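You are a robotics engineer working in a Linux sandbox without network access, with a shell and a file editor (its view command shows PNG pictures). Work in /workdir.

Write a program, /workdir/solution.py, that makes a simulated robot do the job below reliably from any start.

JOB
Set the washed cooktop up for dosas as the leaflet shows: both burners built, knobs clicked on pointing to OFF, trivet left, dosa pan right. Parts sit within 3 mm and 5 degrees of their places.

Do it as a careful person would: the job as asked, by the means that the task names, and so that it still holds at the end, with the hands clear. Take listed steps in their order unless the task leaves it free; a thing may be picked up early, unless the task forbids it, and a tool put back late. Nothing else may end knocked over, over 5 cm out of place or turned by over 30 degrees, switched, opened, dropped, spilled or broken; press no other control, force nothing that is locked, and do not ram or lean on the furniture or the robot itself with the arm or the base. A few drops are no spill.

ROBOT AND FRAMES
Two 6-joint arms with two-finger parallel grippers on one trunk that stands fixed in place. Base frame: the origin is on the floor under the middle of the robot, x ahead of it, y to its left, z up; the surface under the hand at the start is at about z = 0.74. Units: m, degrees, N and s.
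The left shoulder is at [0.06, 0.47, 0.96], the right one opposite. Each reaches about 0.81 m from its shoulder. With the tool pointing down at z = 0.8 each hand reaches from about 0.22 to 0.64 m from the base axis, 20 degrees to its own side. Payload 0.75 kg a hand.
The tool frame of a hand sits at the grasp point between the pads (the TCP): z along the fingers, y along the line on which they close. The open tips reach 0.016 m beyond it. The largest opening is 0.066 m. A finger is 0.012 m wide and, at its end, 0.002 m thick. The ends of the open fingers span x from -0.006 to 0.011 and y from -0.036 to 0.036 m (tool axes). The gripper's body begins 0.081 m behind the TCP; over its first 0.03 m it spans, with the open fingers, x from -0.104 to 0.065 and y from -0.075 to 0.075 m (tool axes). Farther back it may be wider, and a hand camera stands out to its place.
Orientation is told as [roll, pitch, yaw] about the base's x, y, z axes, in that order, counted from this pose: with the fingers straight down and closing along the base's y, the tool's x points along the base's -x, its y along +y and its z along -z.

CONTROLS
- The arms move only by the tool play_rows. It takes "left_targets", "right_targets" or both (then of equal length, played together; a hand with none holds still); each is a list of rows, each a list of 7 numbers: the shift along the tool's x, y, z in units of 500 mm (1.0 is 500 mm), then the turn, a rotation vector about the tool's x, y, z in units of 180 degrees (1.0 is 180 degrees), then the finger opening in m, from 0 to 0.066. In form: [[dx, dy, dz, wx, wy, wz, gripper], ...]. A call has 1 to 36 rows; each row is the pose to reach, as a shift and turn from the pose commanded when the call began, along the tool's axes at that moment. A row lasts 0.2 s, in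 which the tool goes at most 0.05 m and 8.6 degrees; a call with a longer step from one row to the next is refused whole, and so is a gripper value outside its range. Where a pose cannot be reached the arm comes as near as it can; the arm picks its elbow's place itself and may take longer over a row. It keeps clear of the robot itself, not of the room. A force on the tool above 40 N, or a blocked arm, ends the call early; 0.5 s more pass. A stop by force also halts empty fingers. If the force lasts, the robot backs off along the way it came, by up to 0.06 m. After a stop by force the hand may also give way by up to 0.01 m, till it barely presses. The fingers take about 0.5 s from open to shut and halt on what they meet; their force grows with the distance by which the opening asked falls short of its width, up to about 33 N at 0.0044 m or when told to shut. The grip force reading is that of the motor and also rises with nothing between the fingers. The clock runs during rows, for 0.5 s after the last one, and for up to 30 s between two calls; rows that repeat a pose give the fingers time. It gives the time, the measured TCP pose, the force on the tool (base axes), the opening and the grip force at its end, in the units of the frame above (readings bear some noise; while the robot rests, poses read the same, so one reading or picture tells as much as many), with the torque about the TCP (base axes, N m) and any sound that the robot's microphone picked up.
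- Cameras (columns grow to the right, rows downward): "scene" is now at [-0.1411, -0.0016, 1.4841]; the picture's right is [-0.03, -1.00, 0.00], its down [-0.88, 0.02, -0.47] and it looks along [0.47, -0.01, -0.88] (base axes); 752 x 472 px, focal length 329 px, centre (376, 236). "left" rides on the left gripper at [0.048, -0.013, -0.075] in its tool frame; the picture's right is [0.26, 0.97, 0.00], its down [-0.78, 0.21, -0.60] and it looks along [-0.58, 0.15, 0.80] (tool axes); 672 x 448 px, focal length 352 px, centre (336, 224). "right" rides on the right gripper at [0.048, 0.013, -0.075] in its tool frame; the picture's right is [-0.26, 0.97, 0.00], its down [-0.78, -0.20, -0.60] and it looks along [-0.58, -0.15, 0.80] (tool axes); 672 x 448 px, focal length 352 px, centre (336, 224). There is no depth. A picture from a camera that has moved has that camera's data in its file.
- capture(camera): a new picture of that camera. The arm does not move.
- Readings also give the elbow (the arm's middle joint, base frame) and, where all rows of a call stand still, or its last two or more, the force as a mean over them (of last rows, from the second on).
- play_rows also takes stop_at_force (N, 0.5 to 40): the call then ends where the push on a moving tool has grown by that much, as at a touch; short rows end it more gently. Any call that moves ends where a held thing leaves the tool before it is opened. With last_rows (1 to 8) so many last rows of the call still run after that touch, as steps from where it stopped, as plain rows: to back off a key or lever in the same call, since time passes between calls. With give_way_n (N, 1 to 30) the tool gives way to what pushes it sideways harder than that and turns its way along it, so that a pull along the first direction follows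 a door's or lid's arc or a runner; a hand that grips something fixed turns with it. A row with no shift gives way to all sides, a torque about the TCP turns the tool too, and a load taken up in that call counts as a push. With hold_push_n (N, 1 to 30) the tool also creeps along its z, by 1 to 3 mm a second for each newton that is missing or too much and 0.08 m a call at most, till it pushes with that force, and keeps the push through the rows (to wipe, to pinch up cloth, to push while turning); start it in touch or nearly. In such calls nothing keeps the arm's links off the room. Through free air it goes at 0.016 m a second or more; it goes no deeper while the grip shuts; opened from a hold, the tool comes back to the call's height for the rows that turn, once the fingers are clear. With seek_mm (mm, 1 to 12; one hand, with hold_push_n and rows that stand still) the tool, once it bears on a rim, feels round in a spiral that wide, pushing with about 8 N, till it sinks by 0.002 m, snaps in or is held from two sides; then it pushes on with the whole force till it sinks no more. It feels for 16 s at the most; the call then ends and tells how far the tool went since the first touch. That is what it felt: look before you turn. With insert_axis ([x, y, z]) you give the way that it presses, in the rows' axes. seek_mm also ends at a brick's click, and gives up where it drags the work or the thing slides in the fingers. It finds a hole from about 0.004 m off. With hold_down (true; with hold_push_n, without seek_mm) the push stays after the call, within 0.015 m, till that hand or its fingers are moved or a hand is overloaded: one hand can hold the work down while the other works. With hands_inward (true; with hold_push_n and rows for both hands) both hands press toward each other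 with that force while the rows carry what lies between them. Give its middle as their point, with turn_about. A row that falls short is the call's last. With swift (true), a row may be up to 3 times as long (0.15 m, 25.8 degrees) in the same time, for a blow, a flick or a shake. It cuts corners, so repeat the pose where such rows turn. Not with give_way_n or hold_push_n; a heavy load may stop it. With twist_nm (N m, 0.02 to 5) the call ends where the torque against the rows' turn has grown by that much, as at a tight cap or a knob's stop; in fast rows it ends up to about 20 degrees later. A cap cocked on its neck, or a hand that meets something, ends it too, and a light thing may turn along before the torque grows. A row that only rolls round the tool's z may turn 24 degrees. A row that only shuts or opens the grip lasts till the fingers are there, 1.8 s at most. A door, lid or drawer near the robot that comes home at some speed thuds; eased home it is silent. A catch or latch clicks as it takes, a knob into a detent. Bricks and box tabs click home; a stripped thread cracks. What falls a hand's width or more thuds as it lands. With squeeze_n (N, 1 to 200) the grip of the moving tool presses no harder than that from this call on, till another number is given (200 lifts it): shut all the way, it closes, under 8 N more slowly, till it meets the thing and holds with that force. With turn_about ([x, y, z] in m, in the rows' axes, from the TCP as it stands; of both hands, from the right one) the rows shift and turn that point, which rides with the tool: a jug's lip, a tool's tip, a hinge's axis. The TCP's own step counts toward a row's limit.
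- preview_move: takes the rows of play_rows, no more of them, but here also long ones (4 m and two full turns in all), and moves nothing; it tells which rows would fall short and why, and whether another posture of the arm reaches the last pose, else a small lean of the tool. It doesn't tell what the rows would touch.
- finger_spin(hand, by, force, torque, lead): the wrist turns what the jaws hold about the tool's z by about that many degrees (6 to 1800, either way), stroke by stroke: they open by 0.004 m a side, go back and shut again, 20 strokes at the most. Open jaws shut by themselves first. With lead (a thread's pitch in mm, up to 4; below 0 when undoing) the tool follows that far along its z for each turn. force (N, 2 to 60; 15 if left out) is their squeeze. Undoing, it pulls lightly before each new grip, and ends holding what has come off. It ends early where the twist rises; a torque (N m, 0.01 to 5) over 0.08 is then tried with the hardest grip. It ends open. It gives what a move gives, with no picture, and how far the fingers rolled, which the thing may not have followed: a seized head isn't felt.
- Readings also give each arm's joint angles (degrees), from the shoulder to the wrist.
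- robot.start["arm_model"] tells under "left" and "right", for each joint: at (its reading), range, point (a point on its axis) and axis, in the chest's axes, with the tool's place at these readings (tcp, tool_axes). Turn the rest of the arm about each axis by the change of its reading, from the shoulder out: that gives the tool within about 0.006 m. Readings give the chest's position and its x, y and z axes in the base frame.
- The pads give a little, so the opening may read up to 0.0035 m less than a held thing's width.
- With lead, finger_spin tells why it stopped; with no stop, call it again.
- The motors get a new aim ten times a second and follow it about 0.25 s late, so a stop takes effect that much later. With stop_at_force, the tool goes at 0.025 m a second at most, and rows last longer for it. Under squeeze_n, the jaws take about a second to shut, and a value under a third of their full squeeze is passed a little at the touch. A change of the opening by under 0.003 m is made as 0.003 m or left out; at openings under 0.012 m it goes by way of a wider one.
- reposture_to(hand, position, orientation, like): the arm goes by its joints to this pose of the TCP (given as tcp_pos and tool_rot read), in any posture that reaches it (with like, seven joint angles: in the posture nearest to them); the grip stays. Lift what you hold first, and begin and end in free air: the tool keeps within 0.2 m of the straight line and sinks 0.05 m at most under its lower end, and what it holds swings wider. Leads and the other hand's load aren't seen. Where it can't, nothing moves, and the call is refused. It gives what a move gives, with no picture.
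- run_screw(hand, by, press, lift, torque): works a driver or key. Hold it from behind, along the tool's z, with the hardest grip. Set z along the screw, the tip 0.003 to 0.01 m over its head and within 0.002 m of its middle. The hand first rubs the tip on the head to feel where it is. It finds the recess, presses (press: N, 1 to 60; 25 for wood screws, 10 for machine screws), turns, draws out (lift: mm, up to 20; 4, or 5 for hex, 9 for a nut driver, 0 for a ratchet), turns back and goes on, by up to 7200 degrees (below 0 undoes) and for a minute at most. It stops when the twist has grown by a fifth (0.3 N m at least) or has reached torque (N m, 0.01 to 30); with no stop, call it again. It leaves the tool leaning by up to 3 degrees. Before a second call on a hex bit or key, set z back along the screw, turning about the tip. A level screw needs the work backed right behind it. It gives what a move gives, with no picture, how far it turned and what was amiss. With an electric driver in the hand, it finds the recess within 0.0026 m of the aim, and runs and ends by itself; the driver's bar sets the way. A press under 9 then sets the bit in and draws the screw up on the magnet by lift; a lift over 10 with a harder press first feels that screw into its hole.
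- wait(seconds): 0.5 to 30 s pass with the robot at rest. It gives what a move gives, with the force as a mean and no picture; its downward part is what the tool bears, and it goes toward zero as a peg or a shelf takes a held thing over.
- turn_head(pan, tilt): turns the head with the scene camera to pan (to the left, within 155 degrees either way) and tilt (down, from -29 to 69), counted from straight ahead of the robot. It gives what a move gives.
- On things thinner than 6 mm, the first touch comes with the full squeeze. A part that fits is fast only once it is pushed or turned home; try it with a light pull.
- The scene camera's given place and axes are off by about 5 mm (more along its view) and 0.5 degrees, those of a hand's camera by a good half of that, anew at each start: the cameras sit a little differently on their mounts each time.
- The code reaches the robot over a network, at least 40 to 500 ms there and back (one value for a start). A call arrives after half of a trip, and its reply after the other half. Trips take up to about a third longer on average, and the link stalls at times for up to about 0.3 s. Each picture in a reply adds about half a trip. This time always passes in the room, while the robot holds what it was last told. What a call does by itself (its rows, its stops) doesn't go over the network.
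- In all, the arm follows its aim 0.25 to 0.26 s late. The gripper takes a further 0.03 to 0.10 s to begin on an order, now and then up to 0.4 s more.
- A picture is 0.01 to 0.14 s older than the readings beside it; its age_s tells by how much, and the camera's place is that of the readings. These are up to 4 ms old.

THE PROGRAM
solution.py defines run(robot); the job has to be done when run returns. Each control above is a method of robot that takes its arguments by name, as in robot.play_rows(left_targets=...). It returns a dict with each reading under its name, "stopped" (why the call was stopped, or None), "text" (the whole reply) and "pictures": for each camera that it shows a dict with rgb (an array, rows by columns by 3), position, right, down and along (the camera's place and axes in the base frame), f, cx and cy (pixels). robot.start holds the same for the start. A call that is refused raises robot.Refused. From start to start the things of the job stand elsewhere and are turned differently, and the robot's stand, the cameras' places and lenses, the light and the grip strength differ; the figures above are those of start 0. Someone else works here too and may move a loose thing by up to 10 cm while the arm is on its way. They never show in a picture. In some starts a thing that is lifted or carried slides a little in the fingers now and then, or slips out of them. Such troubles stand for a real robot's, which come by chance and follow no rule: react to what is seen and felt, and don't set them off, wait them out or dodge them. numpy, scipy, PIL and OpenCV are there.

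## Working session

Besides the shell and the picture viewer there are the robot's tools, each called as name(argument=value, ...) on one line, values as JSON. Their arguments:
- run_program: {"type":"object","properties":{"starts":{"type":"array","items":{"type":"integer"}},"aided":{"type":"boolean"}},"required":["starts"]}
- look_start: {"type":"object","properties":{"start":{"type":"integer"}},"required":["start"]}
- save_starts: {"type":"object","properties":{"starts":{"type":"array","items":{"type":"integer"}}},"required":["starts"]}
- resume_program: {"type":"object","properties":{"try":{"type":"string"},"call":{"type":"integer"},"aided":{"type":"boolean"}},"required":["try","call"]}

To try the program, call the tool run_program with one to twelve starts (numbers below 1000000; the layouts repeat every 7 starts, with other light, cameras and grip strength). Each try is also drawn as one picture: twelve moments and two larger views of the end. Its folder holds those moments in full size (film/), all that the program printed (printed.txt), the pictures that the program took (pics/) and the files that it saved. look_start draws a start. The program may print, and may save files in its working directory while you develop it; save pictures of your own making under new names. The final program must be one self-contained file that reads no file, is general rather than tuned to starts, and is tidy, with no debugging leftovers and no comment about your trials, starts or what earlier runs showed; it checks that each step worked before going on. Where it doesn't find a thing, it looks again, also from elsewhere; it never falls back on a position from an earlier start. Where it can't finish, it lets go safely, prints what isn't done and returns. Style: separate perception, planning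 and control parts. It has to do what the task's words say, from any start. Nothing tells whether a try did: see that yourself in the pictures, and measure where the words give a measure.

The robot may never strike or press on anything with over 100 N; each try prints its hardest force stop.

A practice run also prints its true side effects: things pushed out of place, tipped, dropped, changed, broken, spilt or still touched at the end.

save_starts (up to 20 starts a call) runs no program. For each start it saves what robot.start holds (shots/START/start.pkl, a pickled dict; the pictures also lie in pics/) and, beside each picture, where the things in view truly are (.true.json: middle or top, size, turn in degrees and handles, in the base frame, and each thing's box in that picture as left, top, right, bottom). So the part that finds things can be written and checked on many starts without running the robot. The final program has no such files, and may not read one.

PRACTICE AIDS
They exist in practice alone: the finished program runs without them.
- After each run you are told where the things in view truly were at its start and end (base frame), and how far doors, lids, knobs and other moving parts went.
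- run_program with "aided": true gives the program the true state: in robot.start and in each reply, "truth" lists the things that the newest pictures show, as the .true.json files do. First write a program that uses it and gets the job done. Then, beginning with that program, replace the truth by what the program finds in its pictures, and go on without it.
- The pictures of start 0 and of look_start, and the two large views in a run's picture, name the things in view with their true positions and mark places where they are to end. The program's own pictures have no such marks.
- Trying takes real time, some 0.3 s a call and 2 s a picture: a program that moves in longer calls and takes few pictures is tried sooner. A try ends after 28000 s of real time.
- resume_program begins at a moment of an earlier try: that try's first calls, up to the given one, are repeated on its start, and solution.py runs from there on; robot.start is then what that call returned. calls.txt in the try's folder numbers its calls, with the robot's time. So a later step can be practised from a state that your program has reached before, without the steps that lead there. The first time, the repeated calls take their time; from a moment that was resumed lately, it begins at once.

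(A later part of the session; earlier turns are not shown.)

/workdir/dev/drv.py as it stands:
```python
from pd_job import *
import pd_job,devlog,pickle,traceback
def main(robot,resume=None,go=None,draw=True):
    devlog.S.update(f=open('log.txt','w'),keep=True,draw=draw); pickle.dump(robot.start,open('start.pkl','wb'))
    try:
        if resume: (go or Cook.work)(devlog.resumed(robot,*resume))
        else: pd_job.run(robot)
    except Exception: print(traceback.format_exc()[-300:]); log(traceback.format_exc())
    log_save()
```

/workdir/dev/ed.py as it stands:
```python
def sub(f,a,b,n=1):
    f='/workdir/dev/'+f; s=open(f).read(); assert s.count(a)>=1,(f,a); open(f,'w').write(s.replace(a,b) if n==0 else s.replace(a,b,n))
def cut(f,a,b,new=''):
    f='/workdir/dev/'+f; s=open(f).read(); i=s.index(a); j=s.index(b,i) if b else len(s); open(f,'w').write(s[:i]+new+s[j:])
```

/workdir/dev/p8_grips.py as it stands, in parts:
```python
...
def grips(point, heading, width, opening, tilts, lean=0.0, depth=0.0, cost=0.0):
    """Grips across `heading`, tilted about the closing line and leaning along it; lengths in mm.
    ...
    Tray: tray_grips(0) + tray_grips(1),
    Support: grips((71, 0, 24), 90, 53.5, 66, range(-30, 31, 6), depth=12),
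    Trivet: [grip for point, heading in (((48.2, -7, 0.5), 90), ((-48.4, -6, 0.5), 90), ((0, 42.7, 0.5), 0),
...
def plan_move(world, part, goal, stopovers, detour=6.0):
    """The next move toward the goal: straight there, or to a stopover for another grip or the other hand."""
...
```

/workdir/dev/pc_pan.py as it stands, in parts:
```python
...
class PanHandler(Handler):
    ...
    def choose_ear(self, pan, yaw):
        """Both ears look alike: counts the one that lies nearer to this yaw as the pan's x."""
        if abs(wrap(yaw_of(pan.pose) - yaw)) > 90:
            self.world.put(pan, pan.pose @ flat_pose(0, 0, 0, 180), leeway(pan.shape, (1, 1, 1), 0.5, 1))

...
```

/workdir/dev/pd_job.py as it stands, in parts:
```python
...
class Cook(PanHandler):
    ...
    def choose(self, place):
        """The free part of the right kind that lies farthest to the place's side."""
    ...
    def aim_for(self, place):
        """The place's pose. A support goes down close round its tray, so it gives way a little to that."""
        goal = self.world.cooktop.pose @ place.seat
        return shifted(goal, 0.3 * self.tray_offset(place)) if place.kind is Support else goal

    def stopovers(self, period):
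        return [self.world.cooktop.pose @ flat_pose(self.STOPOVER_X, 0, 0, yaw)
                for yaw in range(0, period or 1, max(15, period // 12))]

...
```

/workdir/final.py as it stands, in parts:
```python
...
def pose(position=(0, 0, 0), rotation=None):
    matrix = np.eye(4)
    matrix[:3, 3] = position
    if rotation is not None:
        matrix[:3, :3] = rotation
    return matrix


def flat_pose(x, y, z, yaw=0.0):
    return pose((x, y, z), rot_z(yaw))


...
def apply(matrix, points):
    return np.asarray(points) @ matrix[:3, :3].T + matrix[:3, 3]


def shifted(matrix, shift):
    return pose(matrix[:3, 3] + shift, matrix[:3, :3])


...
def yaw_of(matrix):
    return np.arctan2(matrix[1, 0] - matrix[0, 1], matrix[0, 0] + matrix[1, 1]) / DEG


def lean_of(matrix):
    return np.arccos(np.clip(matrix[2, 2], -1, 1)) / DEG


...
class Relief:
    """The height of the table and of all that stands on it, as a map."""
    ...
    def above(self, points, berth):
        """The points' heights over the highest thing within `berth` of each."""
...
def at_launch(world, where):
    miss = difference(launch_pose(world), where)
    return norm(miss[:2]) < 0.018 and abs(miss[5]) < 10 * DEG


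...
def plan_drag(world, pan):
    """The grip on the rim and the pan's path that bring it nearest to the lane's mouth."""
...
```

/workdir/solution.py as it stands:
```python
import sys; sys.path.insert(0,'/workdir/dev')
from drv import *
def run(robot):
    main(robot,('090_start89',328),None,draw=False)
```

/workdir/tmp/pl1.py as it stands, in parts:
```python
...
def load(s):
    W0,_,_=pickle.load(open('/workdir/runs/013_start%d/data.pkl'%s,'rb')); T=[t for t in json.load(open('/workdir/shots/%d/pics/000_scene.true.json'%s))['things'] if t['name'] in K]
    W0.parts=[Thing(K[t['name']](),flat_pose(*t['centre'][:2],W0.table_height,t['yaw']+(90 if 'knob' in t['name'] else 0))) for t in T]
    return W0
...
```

```bash
cd /workdir; sed -n 140,320p dev/pc_pan.py; cat dev/p9_arm.py
```

```text
                self.world.loosen(pan, spread(5, 3))
                if not tries_left:
                    raise

    def stand_up(self, pan):
        """Stands the pan in the lane, with both hands on it. If that fails, it is laid down again where it was."""
        left, right = self.arms
        self.pinch_ear(right, pan, WEDGED_PINCH)
        steps = plan_rearing(self.world, pan)
        try:
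            self.lead_ear(right, steps[1:])
            self.expect_pan(pan, right.tool @ inverse(EAR_PINCH.holding), 7, 5)
            self.link.capture("scene"); log_truth(self, pan, "reared"); checkpoint(self)  #dev
            self.join(left, pan)
        except Setback:
            self.miss(pan)
            if right.gap > 2 * MM:
                self.lead_ear(right, steps[nearest([tool for _, tool in steps], right.tool)::-1])
            raise

    def check_pinches(self, *arms):
        if min(arm.gap for arm in arms) < 2 * MM:
            raise Setback("the pan is not between the fingers")

    def holds_on(self, pan):
        return {arm: inverse(pan.pose) @ arm.tool for arm in self.arms}

    def take_weight(self, pan, *shares):
        holds = self.holds_on(pan)
        for share in shares:
            for arm in self.arms:
                arm.load = share * PAN_SHARES[arm.name]
            follow({arm: [np.array([arm.joints] * 2)] for arm in self.arms}, CREEP, free=False)
        self.expect_pan(pan, borne_pose(holds), 1, 0.7)
        log_truth(self, pan, "weight")  #dev

    def bearing_leg(self, arm, tools):
        """A stretched arm under load reads a large force when its elbow works against its shoulder, and the
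        shoulder is too weak to lift. So it makes a short move up with the elbow, and down with the shoulder."""
        leg = leg_through(arm.hand, [arm.tool, *tools])
        if leg is not None and leg[0, ELBOW] < STRETCHED and np.ptp(leg[:, ELBOW]) < 7:
            sparing_elbow = with_joint_at_rest(arm.hand, leg, ELBOW)
            sinks = sparing_elbow[-1, SHOULDER] > leg[0, SHOULDER]
            return sparing_elbow if sinks else with_joint_at_rest(arm.hand, leg, SHOULDER)
        return leg

    def bear(self, pan, path, pace, free=True):
        """Moves the pan through these poses with both hands; after a stop it goes on from where it is."""
        holds, turned = self.holds_on(pan), norm(difference(pan.pose, path[-1])[3:]) / DEG
        for tries_left in range(4, -1, -1):
            try:
                follow({arm: [self.bearing_leg(arm, [step @ hold for step in path])] for arm, hold in holds.items()},
                       pace, free=free)
                break
            except Setback:
                if not tries_left:
                    raise
                path = path[nearest(path, borne_pose(holds)):]
            finally:
                self.expect_pan(pan, borne_pose(holds), 1 + turned / 40, (1.5 + turned / 25, 0.7, 0.7))
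                self.check_pinches(*self.arms)
        for arm, hold in holds.items(): log("  borne", arm.name, arm.gap / MM, (apply(arm.tool, FINGERTIP) - apply(path[-1] @ hold, FINGERTIP)) / MM, difference(path[-1] @ hold, arm.tool)[3:] / DEG, self.link.readings[arm.name + "_contact_force"], arm.joints.round(), arm.bias)  #dev
        self.watch(pan)

    def watch(self, pan):
        """Looks at the pan in the hands, through the left camera and from the head."""
        log_truth(self, pan, "by hands")  #dev
        self.spot_pan(self.snap(self.arms[0]), pan)
        log_truth(self, pan, "by left")  #dev
        if lean_of(pan.pose) < 30:
            self.world.observe(self.glance(), pan)
            log_truth(self, pan, "by scene")  #dev

    def set_down(self, pan, goal):
        """Brings the pan true just over its goal and lowers it, until it is seen to sit there; then lets go."""
        def miss(height):
            found = difference(shifted(goal, height * UP), pan.pose)
            log("miss", height / MM, found / U6)  #dev
            return found

        goal = shifted(goal, -LANDING_DRIFT)
        for _ in range(3):
            for _ in range(5):
                self.bear(pan, [shifted(goal, 6 * MM * UP)], CREEP)
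                off = miss(6 * MM)
                if norm(off[:2]) < 1.2 * MM and abs(off[2]) < 3 * MM and norm(off[3:]) < 1.5 * DEG:
                    break
            for depth in (1.5 * MM, 3 * MM, 4 * MM):
                self.bear(pan, [shifted(goal, -depth * UP)], CREEP, free=False)
                if miss(0)[2] < 1.5 * MM and lean_of(pan.pose) < 1:
                    break
            if norm(miss(0)[:2]) < 1.6 * MM:
                break
        for arm in self.arms:
            arm.bias = np.zeros(6)
        self.take_weight(pan, 0.5, 0)
        self.link.capture("scene"); log_truth(self, pan, "rest")  #dev
        for arm, grip in zip(self.arms, (RIM_GRIP, EAR_PINCH)):
            arm.opening = grip.opening
        play({arm: [arm.aim] * 3 for arm in self.arms})
        self.world.put(pan, flat_pose(*pan.pose[:2, 3], goal[2, 3], yaw_of(pan.pose)), leeway(pan.shape, (3, 3, 0.6), 0.6, 3))
        for arm in self.arms:
            arm.glide(backed(arm.tool, NEAR), SLOW)

    def lower(self, pan):
        """Lowers the pan onto whatever is under it, as far as the hands still have it."""
        holds = {arm: hold for arm, hold in self.holds_on(pan).items() if arm.opening == 0 and arm.gap > 2 * MM}
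        drop = Relief(self.world, [pan]).above(apply(pan.pose, pan.shape.skin), 0).min()
        log("lower", drop / MM)  #dev
        with suppress(Setback):
            if holds and drop > 0:
                path = [shifted(pan.pose, -height * UP) for height in stepped(0, drop, 5)]
                follow({arm: [leg_through(arm.hand, [arm.tool] + [step @ hold for step in path])]
                        for arm, hold in holds.items()}, SLOW, free=False)

    def regrip(self, pan, stand, ear_hold):
        """Stands the pan down where it was lifted from, and takes its rim anew."""
        left, right = self.arms
        self.check_pinches(right)
        self.lower(pan)
        right.load, right.bias = -3.0, np.zeros(6)
        self.back_off(left)
        left.glide(backed(left.tool, NEAR), SLOW)
        right.glide(stand @ ear_hold, SLOW, free=False)
        self.expect_pan(pan, right.tool @ inverse(ear_hold), 7, 5)
        self.seek_pan(pan)
        self.join(left, pan)

    def lift(self, pan, goal):
        """Lifts the standing pan out of the lane, and sees on the way that its rim doesn't slide in the fingers."""
        left, right = self.arms
        for tries_left in (3, 2, 1, 0):
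            stand, holds, path = pan.pose, self.holds_on(pan), plan_lift(pan, goal)
            try:
                self.take_weight(pan, 0.35, 0.7, 1)
                for stage in (path[:3], path[3:]):
                    self.bear(pan, stage, 0.7 * SLOW)
                    self.seek_pan(pan)
                    log("slides", [norm(apply(self.holds_on(pan)[arm] - holds[arm], FINGERTIP)[:2]) / MM for arm in self.arms])  #dev
                    if norm(apply(self.holds_on(pan)[left] - holds[left], FINGERTIP)[:2]) > 15 * MM:
                        raise Setback("the pan slides in the fingers")
                return
            except Setback:
                log("SETBACK in lift", why())  #dev
                if not tries_left:
                    raise
                self.regrip(pan, stand, holds[right])

    def move_pan(self, pan, goal):
        self.fetch(self.arms[1], pan)
        checkpoint(self)  #dev
        self.stand_up(pan)
        checkpoint(self)  #dev
        try:
            self.lift(pan, goal)
            self.bear(pan, plan_carry(pan, goal), 0.7 * SLOW)
            checkpoint(self)  #dev
            self.set_down(pan, goal)
        except Setback:
            self.lower(pan)
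            self.miss(pan)
            raise

    def adjust_pan(self, pan, goal):
        """Takes the pan up from its support again, to correct it by what it was seen to be off from above."""
        left, right = self.arms
        self.choose_ear(pan, yaw_of(goal))
        correction = goal @ inverse(pan.pose)
        self.pinch_ear(right, pan, EAR_PINCH)
        self.pinch_rim(left, pan)
        self.world.loosen(pan, leeway(pan.shape, (2, 2, 0.5), 0.5, 1))
        self.watch(pan)
        goal = flat_pose(*(correction @ pan.pose)[:2, 3], goal[2, 3], yaw_of(correction @ pan.pose))
        self.take_weight(pan, 0.5, 1)
        self.bear(pan, [shifted(pan.pose, 8 * MM * UP)], CREEP)
        self.set_down(pan, goal)
from p8b_pan import *  #dev

# ======================================================================================
# Control 1: moving the soft arms.
# ======================================================================================

JOINT_STIFFNESS = np.array([0.75, 4.6, 4.0, 0.6, 1.1, 0.18])  # N m a degree
LOAD_FRICTION = np.array([0, 0.44, 0.44, 0, 0, 0])  # of what a load adds to the torque
STILL = np.array([0.07, 0.1, 0.12, 0.06, 0.06, 0.15])  # degrees; a joint that has less to go is left at rest
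STRETCHED = 68  # degrees at the elbow
FAST, CARRY, SLOW, CREEP = 0.035, 0.026, 0.010, 0.004  # m a row


class Setback(Exception):
    """A step didn't go as planned; it may be tried again."""


class Impasse(Exception):
    """The job can't go on."""


class Link:
    """The robot's controls, with the newest readings and the sounds that were heard."""

    def __init__(self, robot):
        self.robot, self.readings, self.sounds = robot, robot.start, ""

    def call(self, control, **arguments):
        try:
            reply = getattr(self.robot, control)(**arguments)
        except self.robot.Refused as refusal:
            log("REFUSED", control, refusal)  #dev
            raise Setback(str(refusal)) from refusal
        log_call(control, arguments, reply)  #dev
        self.sounds += str(reply.get("heard", ""))
        if "left_tcp_pos" in reply:
            self.readings = reply
        return reply

    def capture(self, camera):
        return Picture(self.call("capture", camera=camera)["pictures"][camera])


class Arm:
    """Leads each joint's aim ahead of where it is to be, by its sag and its friction."""

    def __init__(self, link, hand):
        self.link, self.hand, self.name = link, hand, hand.name
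        self.aim = read_tool(link.readings, self.name)
        self.opening = self.former_opening = self.first_gap = OPEN
        self.load = 0.0
        self.bias, self.extra_friction, self.last_ways = np.zeros((3, 6))

    @property
    def joints(self):
        return self.hand.linkage.joints(read_tool(self.link.readings, self.name))

    @property
    def tool(self):
        return self.hand.tool(self.joints)

    @property
    def gap(self):
        return self.link.readings[self.name + "_finger_gap"]

    def reposture(self, tool):
        angles = Rotation.from_matrix(tool[:3, :3] @ FINGERS_DOWN).as_euler("xyz", degrees=True)
        like = np.insert(self.hand.linkage.joints(tool), 2, 0)
        try:
            reply = self.link.call("reposture_to", hand=self.name, position=tool[:3, 3].tolist(),
                                   orientation=angles.tolist(), like=like.tolist())
            self.aim = read_tool(reply, self.name) if reply["stopped"] else tool
        except Setback:
            self.aim = read_tool(self.link.readings, self.name)

    def halt(self):
        """After a stop the robot aims at a pose that it doesn't tell; this makes it aim where the arm is."""
        self.load = max(self.load, 0.0)
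        self.reposture(self.hand.linkage.tool(self.joints + self.lead(self.joints, np.zeros(6))))

    def row(self, aim):
        return [*(difference(self.aim, aim) / np.repeat([0.5, np.pi], 3)).tolist(), self.opening]

    def yielding(self, joints, force):
        """How far the joints give under a force at the TCP."""
        return self.hand.linkage.jacobian(joints).T @ force / DEG / JOINT_STIFFNESS

    def lead(self, joints, ways):
        """How far the aim has to be ahead of joints that move these ways (1, -1, or 0 at rest). In a stretched arm
        the friction of shoulder or elbow would read as a large force, unless the other leans the same way."""
        if joints[ELBOW] < STRETCHED and self.load > 3:
            ways = np.where(ways == 0, 0.5 * np.r_[0, ways[ELBOW], ways[SHOULDER], 0, 0, 0], ways)
        give = self.yielding(joints, self.load * UP) if self.load else np.zeros(6)
        friction = joint_friction(joints) + self.extra_friction + (self.load > 0) * LOAD_FRICTION * np.abs(give)
        return ways * friction - gravity_sag(joints) + self.bias + give

    def aims_along(self, path):
        """The aims that take the joints along a path. At the end they let up, so that the joints don't creep on."""
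        ways, aims = np.zeros(6), []
        for index, joints in enumerate(path):
            ahead = path[index:] - joints
            moves = np.abs(ahead) > STILL
            ways = np.where(moves.any(0), np.sign(ahead[moves.argmax(0), range(6)]), ways)
            if index == 0:
                aims.append(joints + self.lead(joints, 0.6 * ways))
            aims.append(joints + self.lead(joints, ways))
        self.last_ways = ways
        aims += [aims[-1], aims[-1], path[-1] + self.lead(path[-1], 0 * ways)]
        return [self.hand.linkage.tool(aim) for aim in aims]

    def learn(self, wanted):
        """Takes what a free move fell short by, or a resting joint drifted by, into the next one."""
        short = wanted - self.joints
        short -= (self.last_ways == 0) * np.clip(short, -STILL, STILL)
        log("  short", wanted - self.joints, self.last_ways.astype(int), "bias", self.bias, "fr", self.extra_friction)  #dev
        self.bias = np.clip(self.bias + short - 0.8 * np.clip(short, -0.5, 0.5) * np.abs(self.last_ways), -2, 2)
        self.extra_friction = np.clip(self.extra_friction + 0.1 * np.clip(short, -0.5, 0.5) * self.last_ways, -0.2, 0.4)

    def follow(self, legs, pace, **options):
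        follow({self: legs}, pace, **options)

    def glide(self, target, pace, **options):
        self.follow([straight(self.hand, self.tool, target)], pace, **options)

    def settle(self, target, point=(0, 0, 0), tolerance=1.0 * MM, height_tolerance=4 * MM, tries=5):
        """Corrects until a point of the tool is at its place, by the nimble wrist alone where that will do."""
        allowed = np.array([tolerance, tolerance, height_tolerance, 1.5 * DEG, 1.5 * DEG, 0.7 * DEG])

        def miss(joints):
            tool = self.hand.tool(joints)
            return np.r_[apply(tool, point) - apply(target, point),
                         turn_vector(tool[:3, :3] @ target[:3, :3].T)] / allowed

        stuck = 0
        for _ in range(tries):
            joints = self.joints
            log("  settle", miss(joints) * allowed / U6)  #dev
            if norm(miss(joints)[:2]) < 1 and np.abs(miss(joints)).max() < 1:
                return
            goal = improved(joints, miss, [3, 4, 5])
            if np.abs(miss(goal)).max() < 0.75:
                self.follow([np.array([joints, goal])], CREEP)
            else:
                self.glide(target, CREEP)
            stuck += norm((miss(self.joints) * allowed)[:3]) > max(4 * MM, 0.75 * norm((miss(joints) * allowed)[:3]))
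            if stuck == 3:
                raise Setback("the hand is blocked")
        log("  settle gave up", miss(self.joints) * allowed / U6)  #dev

    def relax(self):
        """Stops pressing or bearing, and stays where it is."""
        self.load = 0.0
        self.glide(self.tool, CREEP, free=False)

    def set_opening(self, opening, rows=3, **options):
        self.former_opening, self.opening = self.opening or self.former_opening, float(np.clip(opening, 0, OPEN))
        play({self: [self.aim] * rows}, **options)
        self.first_gap = self.gap


def play(moves, **options):
    """Plays rows that take each arm through its aims, in calls of the allowed length. Tells why they stopped, if so."""
    steps, previous = [], [arm.aim for arm in moves]
    for aims in zip(*moves.values()):
        strides = [difference(first, last) for first, last in zip(previous, aims)]
        count = 1 + int(max(max(norm(stride[:3]) / 0.048, norm(stride[3:]) / (8.3 * DEG)) for stride in strides))
        steps += [[first @ nudge(stride * (index + 1) / count) for first, stride in zip(previous, strides)]
                  for index in range(count)]
        previous = aims
    link = next(iter(moves)).link
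    for first in range(0, len(steps), 36):
        chunks = dict(zip(moves, zip(*steps[first:first + 36])))
        rows = {arm.name + "_targets": [arm.row(aim) for aim in chunk] for arm, chunk in chunks.items()}
        reply = link.call("play_rows", **rows, **options)
        for arm, chunk in chunks.items():
            arm.aim = chunk[-1]
            if reply["stopped"] or "hold_push_n" in options:
                arm.halt()
        if reply["stopped"]:
            return reply["stopped"]
    return None


def paced(arms, legs, pace):
    """The joints of legs that these arms go together, one set a row, starting and ending gently."""
    lengths = []
    for arm, leg in zip(arms, legs):
        tools = [arm.hand.linkage.tool(joints) for joints in leg]
        steps = [difference(first, last) for first, last in zip(tools, tools[1:])]
        lengths.append([max(norm(step[:3]), 0.27 * norm(step[3:]), 1e-9) for step in steps])
    rows = np.r_[0, np.cumsum(np.max(lengths, axis=0))] / pace
    count = int(np.ceil(rows[-1] + min(rows[-1], 2)))
    speeds = np.minimum(np.minimum(np.arange(count) + 1, count - np.arange(count)), 3)
    marks = np.cumsum(speeds) / speeds.sum() * rows[-1]
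    return [np.array([np.interp(marks, rows, column) for column in leg.T]).T for leg in legs]


def follow(routes, pace, free=True, **options):
    """Moves each arm along its legs of joints. The move is `free` if nothing holds the hands back."""
    if any(leg is None for legs in routes.values() for leg in legs):
        raise Setback("a pose is out of reach")
    stages = [paced(routes, legs, pace) for legs in zip(*routes.values()) if np.ptp(legs, axis=1).max() > 0.01]
    paths = {arm: np.vstack([arm.joints] + [stage[index] for stage in stages]) for index, arm in enumerate(routes)}
    if stopped := play({arm: arm.aims_along(path) for arm, path in paths.items()}, **options):
        raise Setback(stopped)
    for arm, path in paths.items() if free else ():
        arm.learn(path[-1])
```

```bash
cd /workdir; cat > tmp/moved.py <<'E'
import re,glob,numpy as np
for f in sorted(glob.glob('runs/0[6789]*/log.txt')):
    L=[l for l in open(f).read().split('\n') if 'MISSING' in l or '] found' in l or 'not where it was' in l]
    seen=0
    for i,l in enumerate(L):
        if l.endswith('not where it was') and i and 'MISSING' in L[i-1]:
            nx=[x for x in L[i+1:i+3] if 'found' in x]
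            g=lambda s:np.array([float(x) for x in re.findall(r'\[([^\]s]*)\]',s)[0].split()])
            a=g(L[i-1]); 
            if nx: b=g(nx[0]); print(f.split('/')[1],nx[0].split()[3],a.round(),(b-a).round(),round(np.hypot(*(b-a)[:2])))
E
python3 tmp/moved.py
```

```text
063_start19 drip [290. 230. 743.] [-23. -54.  -0.] 58
064_start20 dosa [ 343. -525.  740.] [ 0. -0.  0.] 0
064_start21 knob [425.  71. 836.] [ 0. -0. -0.] 0
064_start21 knob [425.  71. 836.] [ 0. -0. -0.] 0
064_start21 knob [425.  71. 836.] [-0. -0.  0.] 0
064_start21 knob [425.  71. 836.] [-0. -0. -0.] 0
064_start21 knob [425.  71. 836.] [ 0. -0. -0.] 0
064_start21 knob [425.  71. 836.] [ 0. -0. -0.] 0
064_start21 knob [425.  71. 836.] [ 0. -0. -0.] 0
064_start21 knob [425.  71. 836.] [ 0. -0. -0.] 0
064_start21 knob [425.  71. 836.] [-0. -0. -0.] 0
064_start21 knob [425.  71. 836.] [-0. -0.  0.] 0
064_start22 drip [ 304. -498.  741.] [-54. -55.   2.] 77
064_start24 knob [235.  41. 741.] [-32. -43.   0.] 54
064_start26 burner [351.  85. 742.] [-79. -14.   0.] 80
066_start35 drip [300. 222. 742.] [-32.  87.   1.] 93
072_start37 Knob [298. 105. 744.] [-43.  68.  -0.] 81
072_start41 Cup [336. -23. 742.] [-27.  74.  -0.] 78
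073_start46 Crown [375. -67. 740.] [-9. 67. -1.] 68
073_start53 Pan [ 338. -524.  743.] [-0. -0.  0.] 1
073_start54 Knob [ 247. -146.  741.] [ 75. -26.   1.] 80
073_start56 Tray [302. 222. 738.] [-7. 70.  4.] 70
074_start0 Cup [348. -24. 741.] [-26.  86.   1.] 90
077_start61 Cup [351.  86. 742.] [-45.  30.   0.] 54
077_start62 Tray [284. 223. 741.] [-9. 76.  1.] 76
077_start66 Crown [ 353. -119.  739.] [-76.   2.  -1.] 76
077_start67 Tray [319. 269. 742.] [-24. -60.   0.] 65
078_start0 Cup [348. -23. 742.] [-59.  31.  -0.] 67
089_start70 Tray [301. 222. 738.] [-13.  61.   4.] 62
089_start71 Cup [343.  84. 743.] [-66. -60.  -1.] 89
089_start73 Cup [320.  62. 742.] [-28.   5.   1.] 29
089_start74 Pan [ 342. -523.  743.] [ 0. -0. -0.] 0
089_start81 Trivet [ 293. -245.  743.] [-17. -51.   2.] 54
089_start82 Trivet [ 280. -291.  742.] [-34. -39.   1.] 52
090_start90 ToppledCup [336. -23. 743.] [ 10. -70.  -2.] 71
090_start91 Crown [266. -76. 739.] [-46.  34.  -0.] 57
090_start93 Cup [382. 117. 742.] [-28.  -1.  -1.] 28
090_start94 Tray [ 287. -526.  740.] [-20. -98.   0.] 100
091_start90 ToppledCup [336. -23. 743.] [ 10. -68.   0.] 69
```

```bash
cd /workdir; cat > tmp/mc.py <<'E'
import sys; sys.path.insert(0,'/workdir/dev')
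from drv import *
import time,glob
rng=np.random.default_rng(int(sys.argv[1]))
for run in sys.argv[2:]:
    cks=sorted(glob.glob('runs/%s/state_*.pkl'%run))
    for idx,ck in enumerate(cks[:11]):
        n,c=pickle.load(open(ck,'rb')); w=c.world; place=c.places[idx]
        if place.part in c.seated: continue
        try: part=c.choose(place)
        except Exception as e: print('choose',e); continue
        place.part=part; P=part.pose.copy(); rel=Relief(w,[part]); res=[]
        tries=0
        while len(res)<6 and tries<200:
            tries+=1
            d=rng.uniform(.05,.1); a=rng.uniform(0,6.283)
            Q=shifted(P,(d*np.cos(a),d*np.sin(a),0))@flat_pose(0,0,0,rng.uniform(-20,20))
            pts=apply(Q,np.vstack([part.shape.skin,part.shape.skin*[.5,.5,1]]))
            if (rel.above(pts*[1,1,0]+[0,0,w.table_height+.003],0.0025)).min()<0: continue
            if pts[:,1].min()<-.75: continue
            part.pose=Q
            m=plan_move(w,part,c.aim_for(place),c.stopovers(place.kind.period))
            res.append((Q[:2,3],m))
        bad=[(r[0]*1000).round() for r in res if r[1] is None]
        print(run,place.name,len(res),'costs',[round(r[1].cost) for r in res if r[1]],'BAD' if bad else '',*bad,flush=True)
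E
ls -d runs/090*; (python3 tmp/mc.py 1 090_start85 090_start86 090_start87 090_start88 > tmp/mc1.txt &  python3 tmp/mc.py 2 090_start89 090_start91 090_start96 089_start83 > tmp/mc2.txt; wait); grep -h BAD tmp/mc?.txt; cat tmp/mc?.txt | wc -l
```

```text
runs/090_start80
runs/090_start86
runs/090_start87
runs/090_start88
runs/090_start89
runs/090_start90
runs/090_start91
runs/090_start92
runs/090_start93
runs/090_start94
runs/090_start95
runs/090_start96
090_start87 right pan support 6 costs [8, 10, 8, 10] BAD [767. 334.] [772. 367.]
77
```

```bash
cd /workdir; grep -h support tmp/mc?.txt; cat > tmp/mc3.py <<'E'
import sys; sys.path.insert(0,'/workdir/dev')
from drv import *
import time,glob
cks=sorted(glob.glob('runs/090_start87/state_*.pkl'))
n,c=pickle.load(open(cks[8],'rb')); w=c.world; place=c.places[8]
part=c.choose(place); place.part=part; print(part.pose[:3,3],yaw_of(part.pose),w.cooktop.pose[:3,3])
for tilts in (range(-30,31,6),range(-48,49,6)):
    GRIPS[Support]=grips((71, 0, 24), 90, 53.5, 66, tilts, depth=12)
    for x,y in ((.73,.34),(.75,.34),(.767,.334),(.772,.367),(.78,.4)):
        out=[]
        for yaw in range(0,90,15):
            part.pose=flat_pose(x,y,w.table_height,yaw)
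            m=plan_move(w,part,c.aim_for(place),c.stopovers(90))
            out.append(m and (round(m.cost),round(180-lean_of(m.grip.holding))))
        print(x,y,out)
E
python3 tmp/mc3.py
```

```text
090_start86 right pan support 6 costs [10, 11, 10, 11, 10, 10] 
090_start86 left pan support 6 costs [3, 3, 3, 3, 3, 3] 
090_start87 right pan support 6 costs [8, 10, 8, 10] BAD [767. 334.] [772. 367.]
090_start87 left pan support 6 costs [2, 2, 2, 2, 2, 2] 
090_start88 right pan support 6 costs [9, 10, 9, 9, 9, 9] 
090_start88 left pan support 6 costs [2, 2, 2, 2, 2, 2] 
090_start89 right pan support 6 costs [8, 8, 8, 8, 8, 8] 
090_start89 left pan support 6 costs [2, 2, 2, 2, 2, 2] 
090_start91 right pan support 6 costs [8, 8, 8, 8, 8, 8] 
090_start91 left pan support 6 costs [3, 3, 3, 3, 3, 3] 
090_start96 right pan support 6 costs [8, 8, 8, 8, 8, 8] 
090_start96 left pan support 6 costs [2, 2, 2, 2, 2, 2] 
089_start83 right pan support 6 costs [8, 8, 8, 8, 8, 8] 
089_start83 left pan support 6 costs [2, 2, 2, 2, 2, 2] 
[0.7  0.39 0.74] 31.989061200620785 [ 0.58 -0.05  0.83]
0.73 0.34 [(10, 30), (9, 30), (9, 30), (10, 30), (25, 30), None]
0.75 0.34 [None, (10, 30), (10, 30), (12, 30), (27, 30), None]
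0.767 0.334 [None, None, None, None, None, None]
0.772 0.367 [None, None, None, None, None, None]
0.78 0.4 [None, None, None, None, None, None]
0.73 0.34 [(10, 36), (9, 30), (9, 30), (10, 30), (25, 30), (11, 36)]
0.75 0.34 [(11, 42), (10, 36), (10, 36), (10, 36), (14, 36), (12, 48)]
0.767 0.334 [(13, 42), (12, 48), (12, 42), (11, 42), None, None]
0.772 0.367 [(13, 42), (11, 48), (12, 48), (11, 42), (11, 42), None]
0.78 0.4 [(13, 48), (12, 48), (12, 48), (12, 48), (12, 48), (14, 42)]
```

```bash
cd /workdir/dev; python3 - <<'E'
from ed import *
sub('p8_grips.py','''    Support: grips((71, 0, 24), 90, 53.5, 66, range(-30, 31, 6), depth=12),''','''    Support: [grip for tilt in range(-48, 49, 6)
              for grip in grips((71, 0, 24), 90, 53.5, 66, [tilt], depth=12, cost=6 * (abs(tilt) > 30))],''')
E
cd ..; cat > tmp/mc4.py <<'E'
import sys; sys.path.insert(0,'/workdir/dev')
from drv import *
import time,glob
rng=np.random.default_rng(1)
for run in sys.argv[1:]:
    cks=sorted(glob.glob('runs/%s/state_*.pkl'%run))
    n,c=pickle.load(open(cks[11],'rb')); w=c.world; place=c.places[11]
    part=c.choose(place); P=part.pose.copy(); rel=Relief(w,[part]); out=[]
    while len(out)<10:
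        d=rng.uniform(.05,.1); a=rng.uniform(0,6.283)
        Q=shifted(P,(d*np.cos(a),d*np.sin(a),0))@flat_pose(0,0,0,rng.uniform(-20,20))
        pts=apply(Q,part.shape.skin)
        if (rel.above(pts*[1,1,0]+[0,0,w.table_height+.003],0.0025)).min()<0: continue
        part.pose=Q; k=0
        for k in range(6):
            c.choose_ear(part,LAUNCH_YAW/2)
            if at_launch(w,part.pose): break
            pl=plan_drag(w,part)
            if pl is None: k=('BAD',k,(Q[:2,3]*1000).round(),round(yaw_of(Q))); break
            part.pose=pl[1][-1]
        out.append(k)
    print(run,(P[:2,3]*1000).round(),out,flush=True)
E
(python3 tmp/mc4.py 090_start86 090_start87 090_start88 089_start76 > tmp/mc1.txt &  python3 tmp/mc4.py 090_start89 090_start91 090_start92 089_start83 > tmp/mc2.txt; wait); cat tmp/mc[12].txt
```

```text
090_start86 [ 637. -432.] [2, 2, 2, 2, 2, 2, 2, 2, 2, 3]
090_start87 [ 611. -483.] [3, 3, 2, 2, 2, 2, 3, 2, 2, 2]
090_start88 [ 650. -459.] [3, 2, 3, 3, 3, 3, 2, 2, 3, 3]
090_start89 [ 624. -471.] [2, 3, 2, 2, 3, 3, 2, 3, 2, 3]
090_start91 [ 678. -512.] [3, 3, 3, 3, 3, 2, 3, 3, 3, 3]
090_start92 [ 617. -458.] [2, 2, 2, 2, 2, 3, 3, 3, 2, 2]
089_start83 [ 649. -512.] [3, 3, ('BAD', 0, array([ 714., -447.]), 32), 3, 3, 3, 3, 5, 3, 2]Traceback (most recent call last):
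  File "/workdir/tmp/mc4.py", line 7, in <module>
    n,c=pickle.load(open(cks[11],'rb')); w=c.world; place=c.places[11]
                         ~~~^^^^
IndexError: list index out of range
```

```bash
cd /workdir; cp dev/solution_dev.py solution.py; cat solution.py
```

```text
import sys; sys.path.insert(0,'/workdir/dev')
from drv import *
def run(robot): main(robot,draw=False)
```

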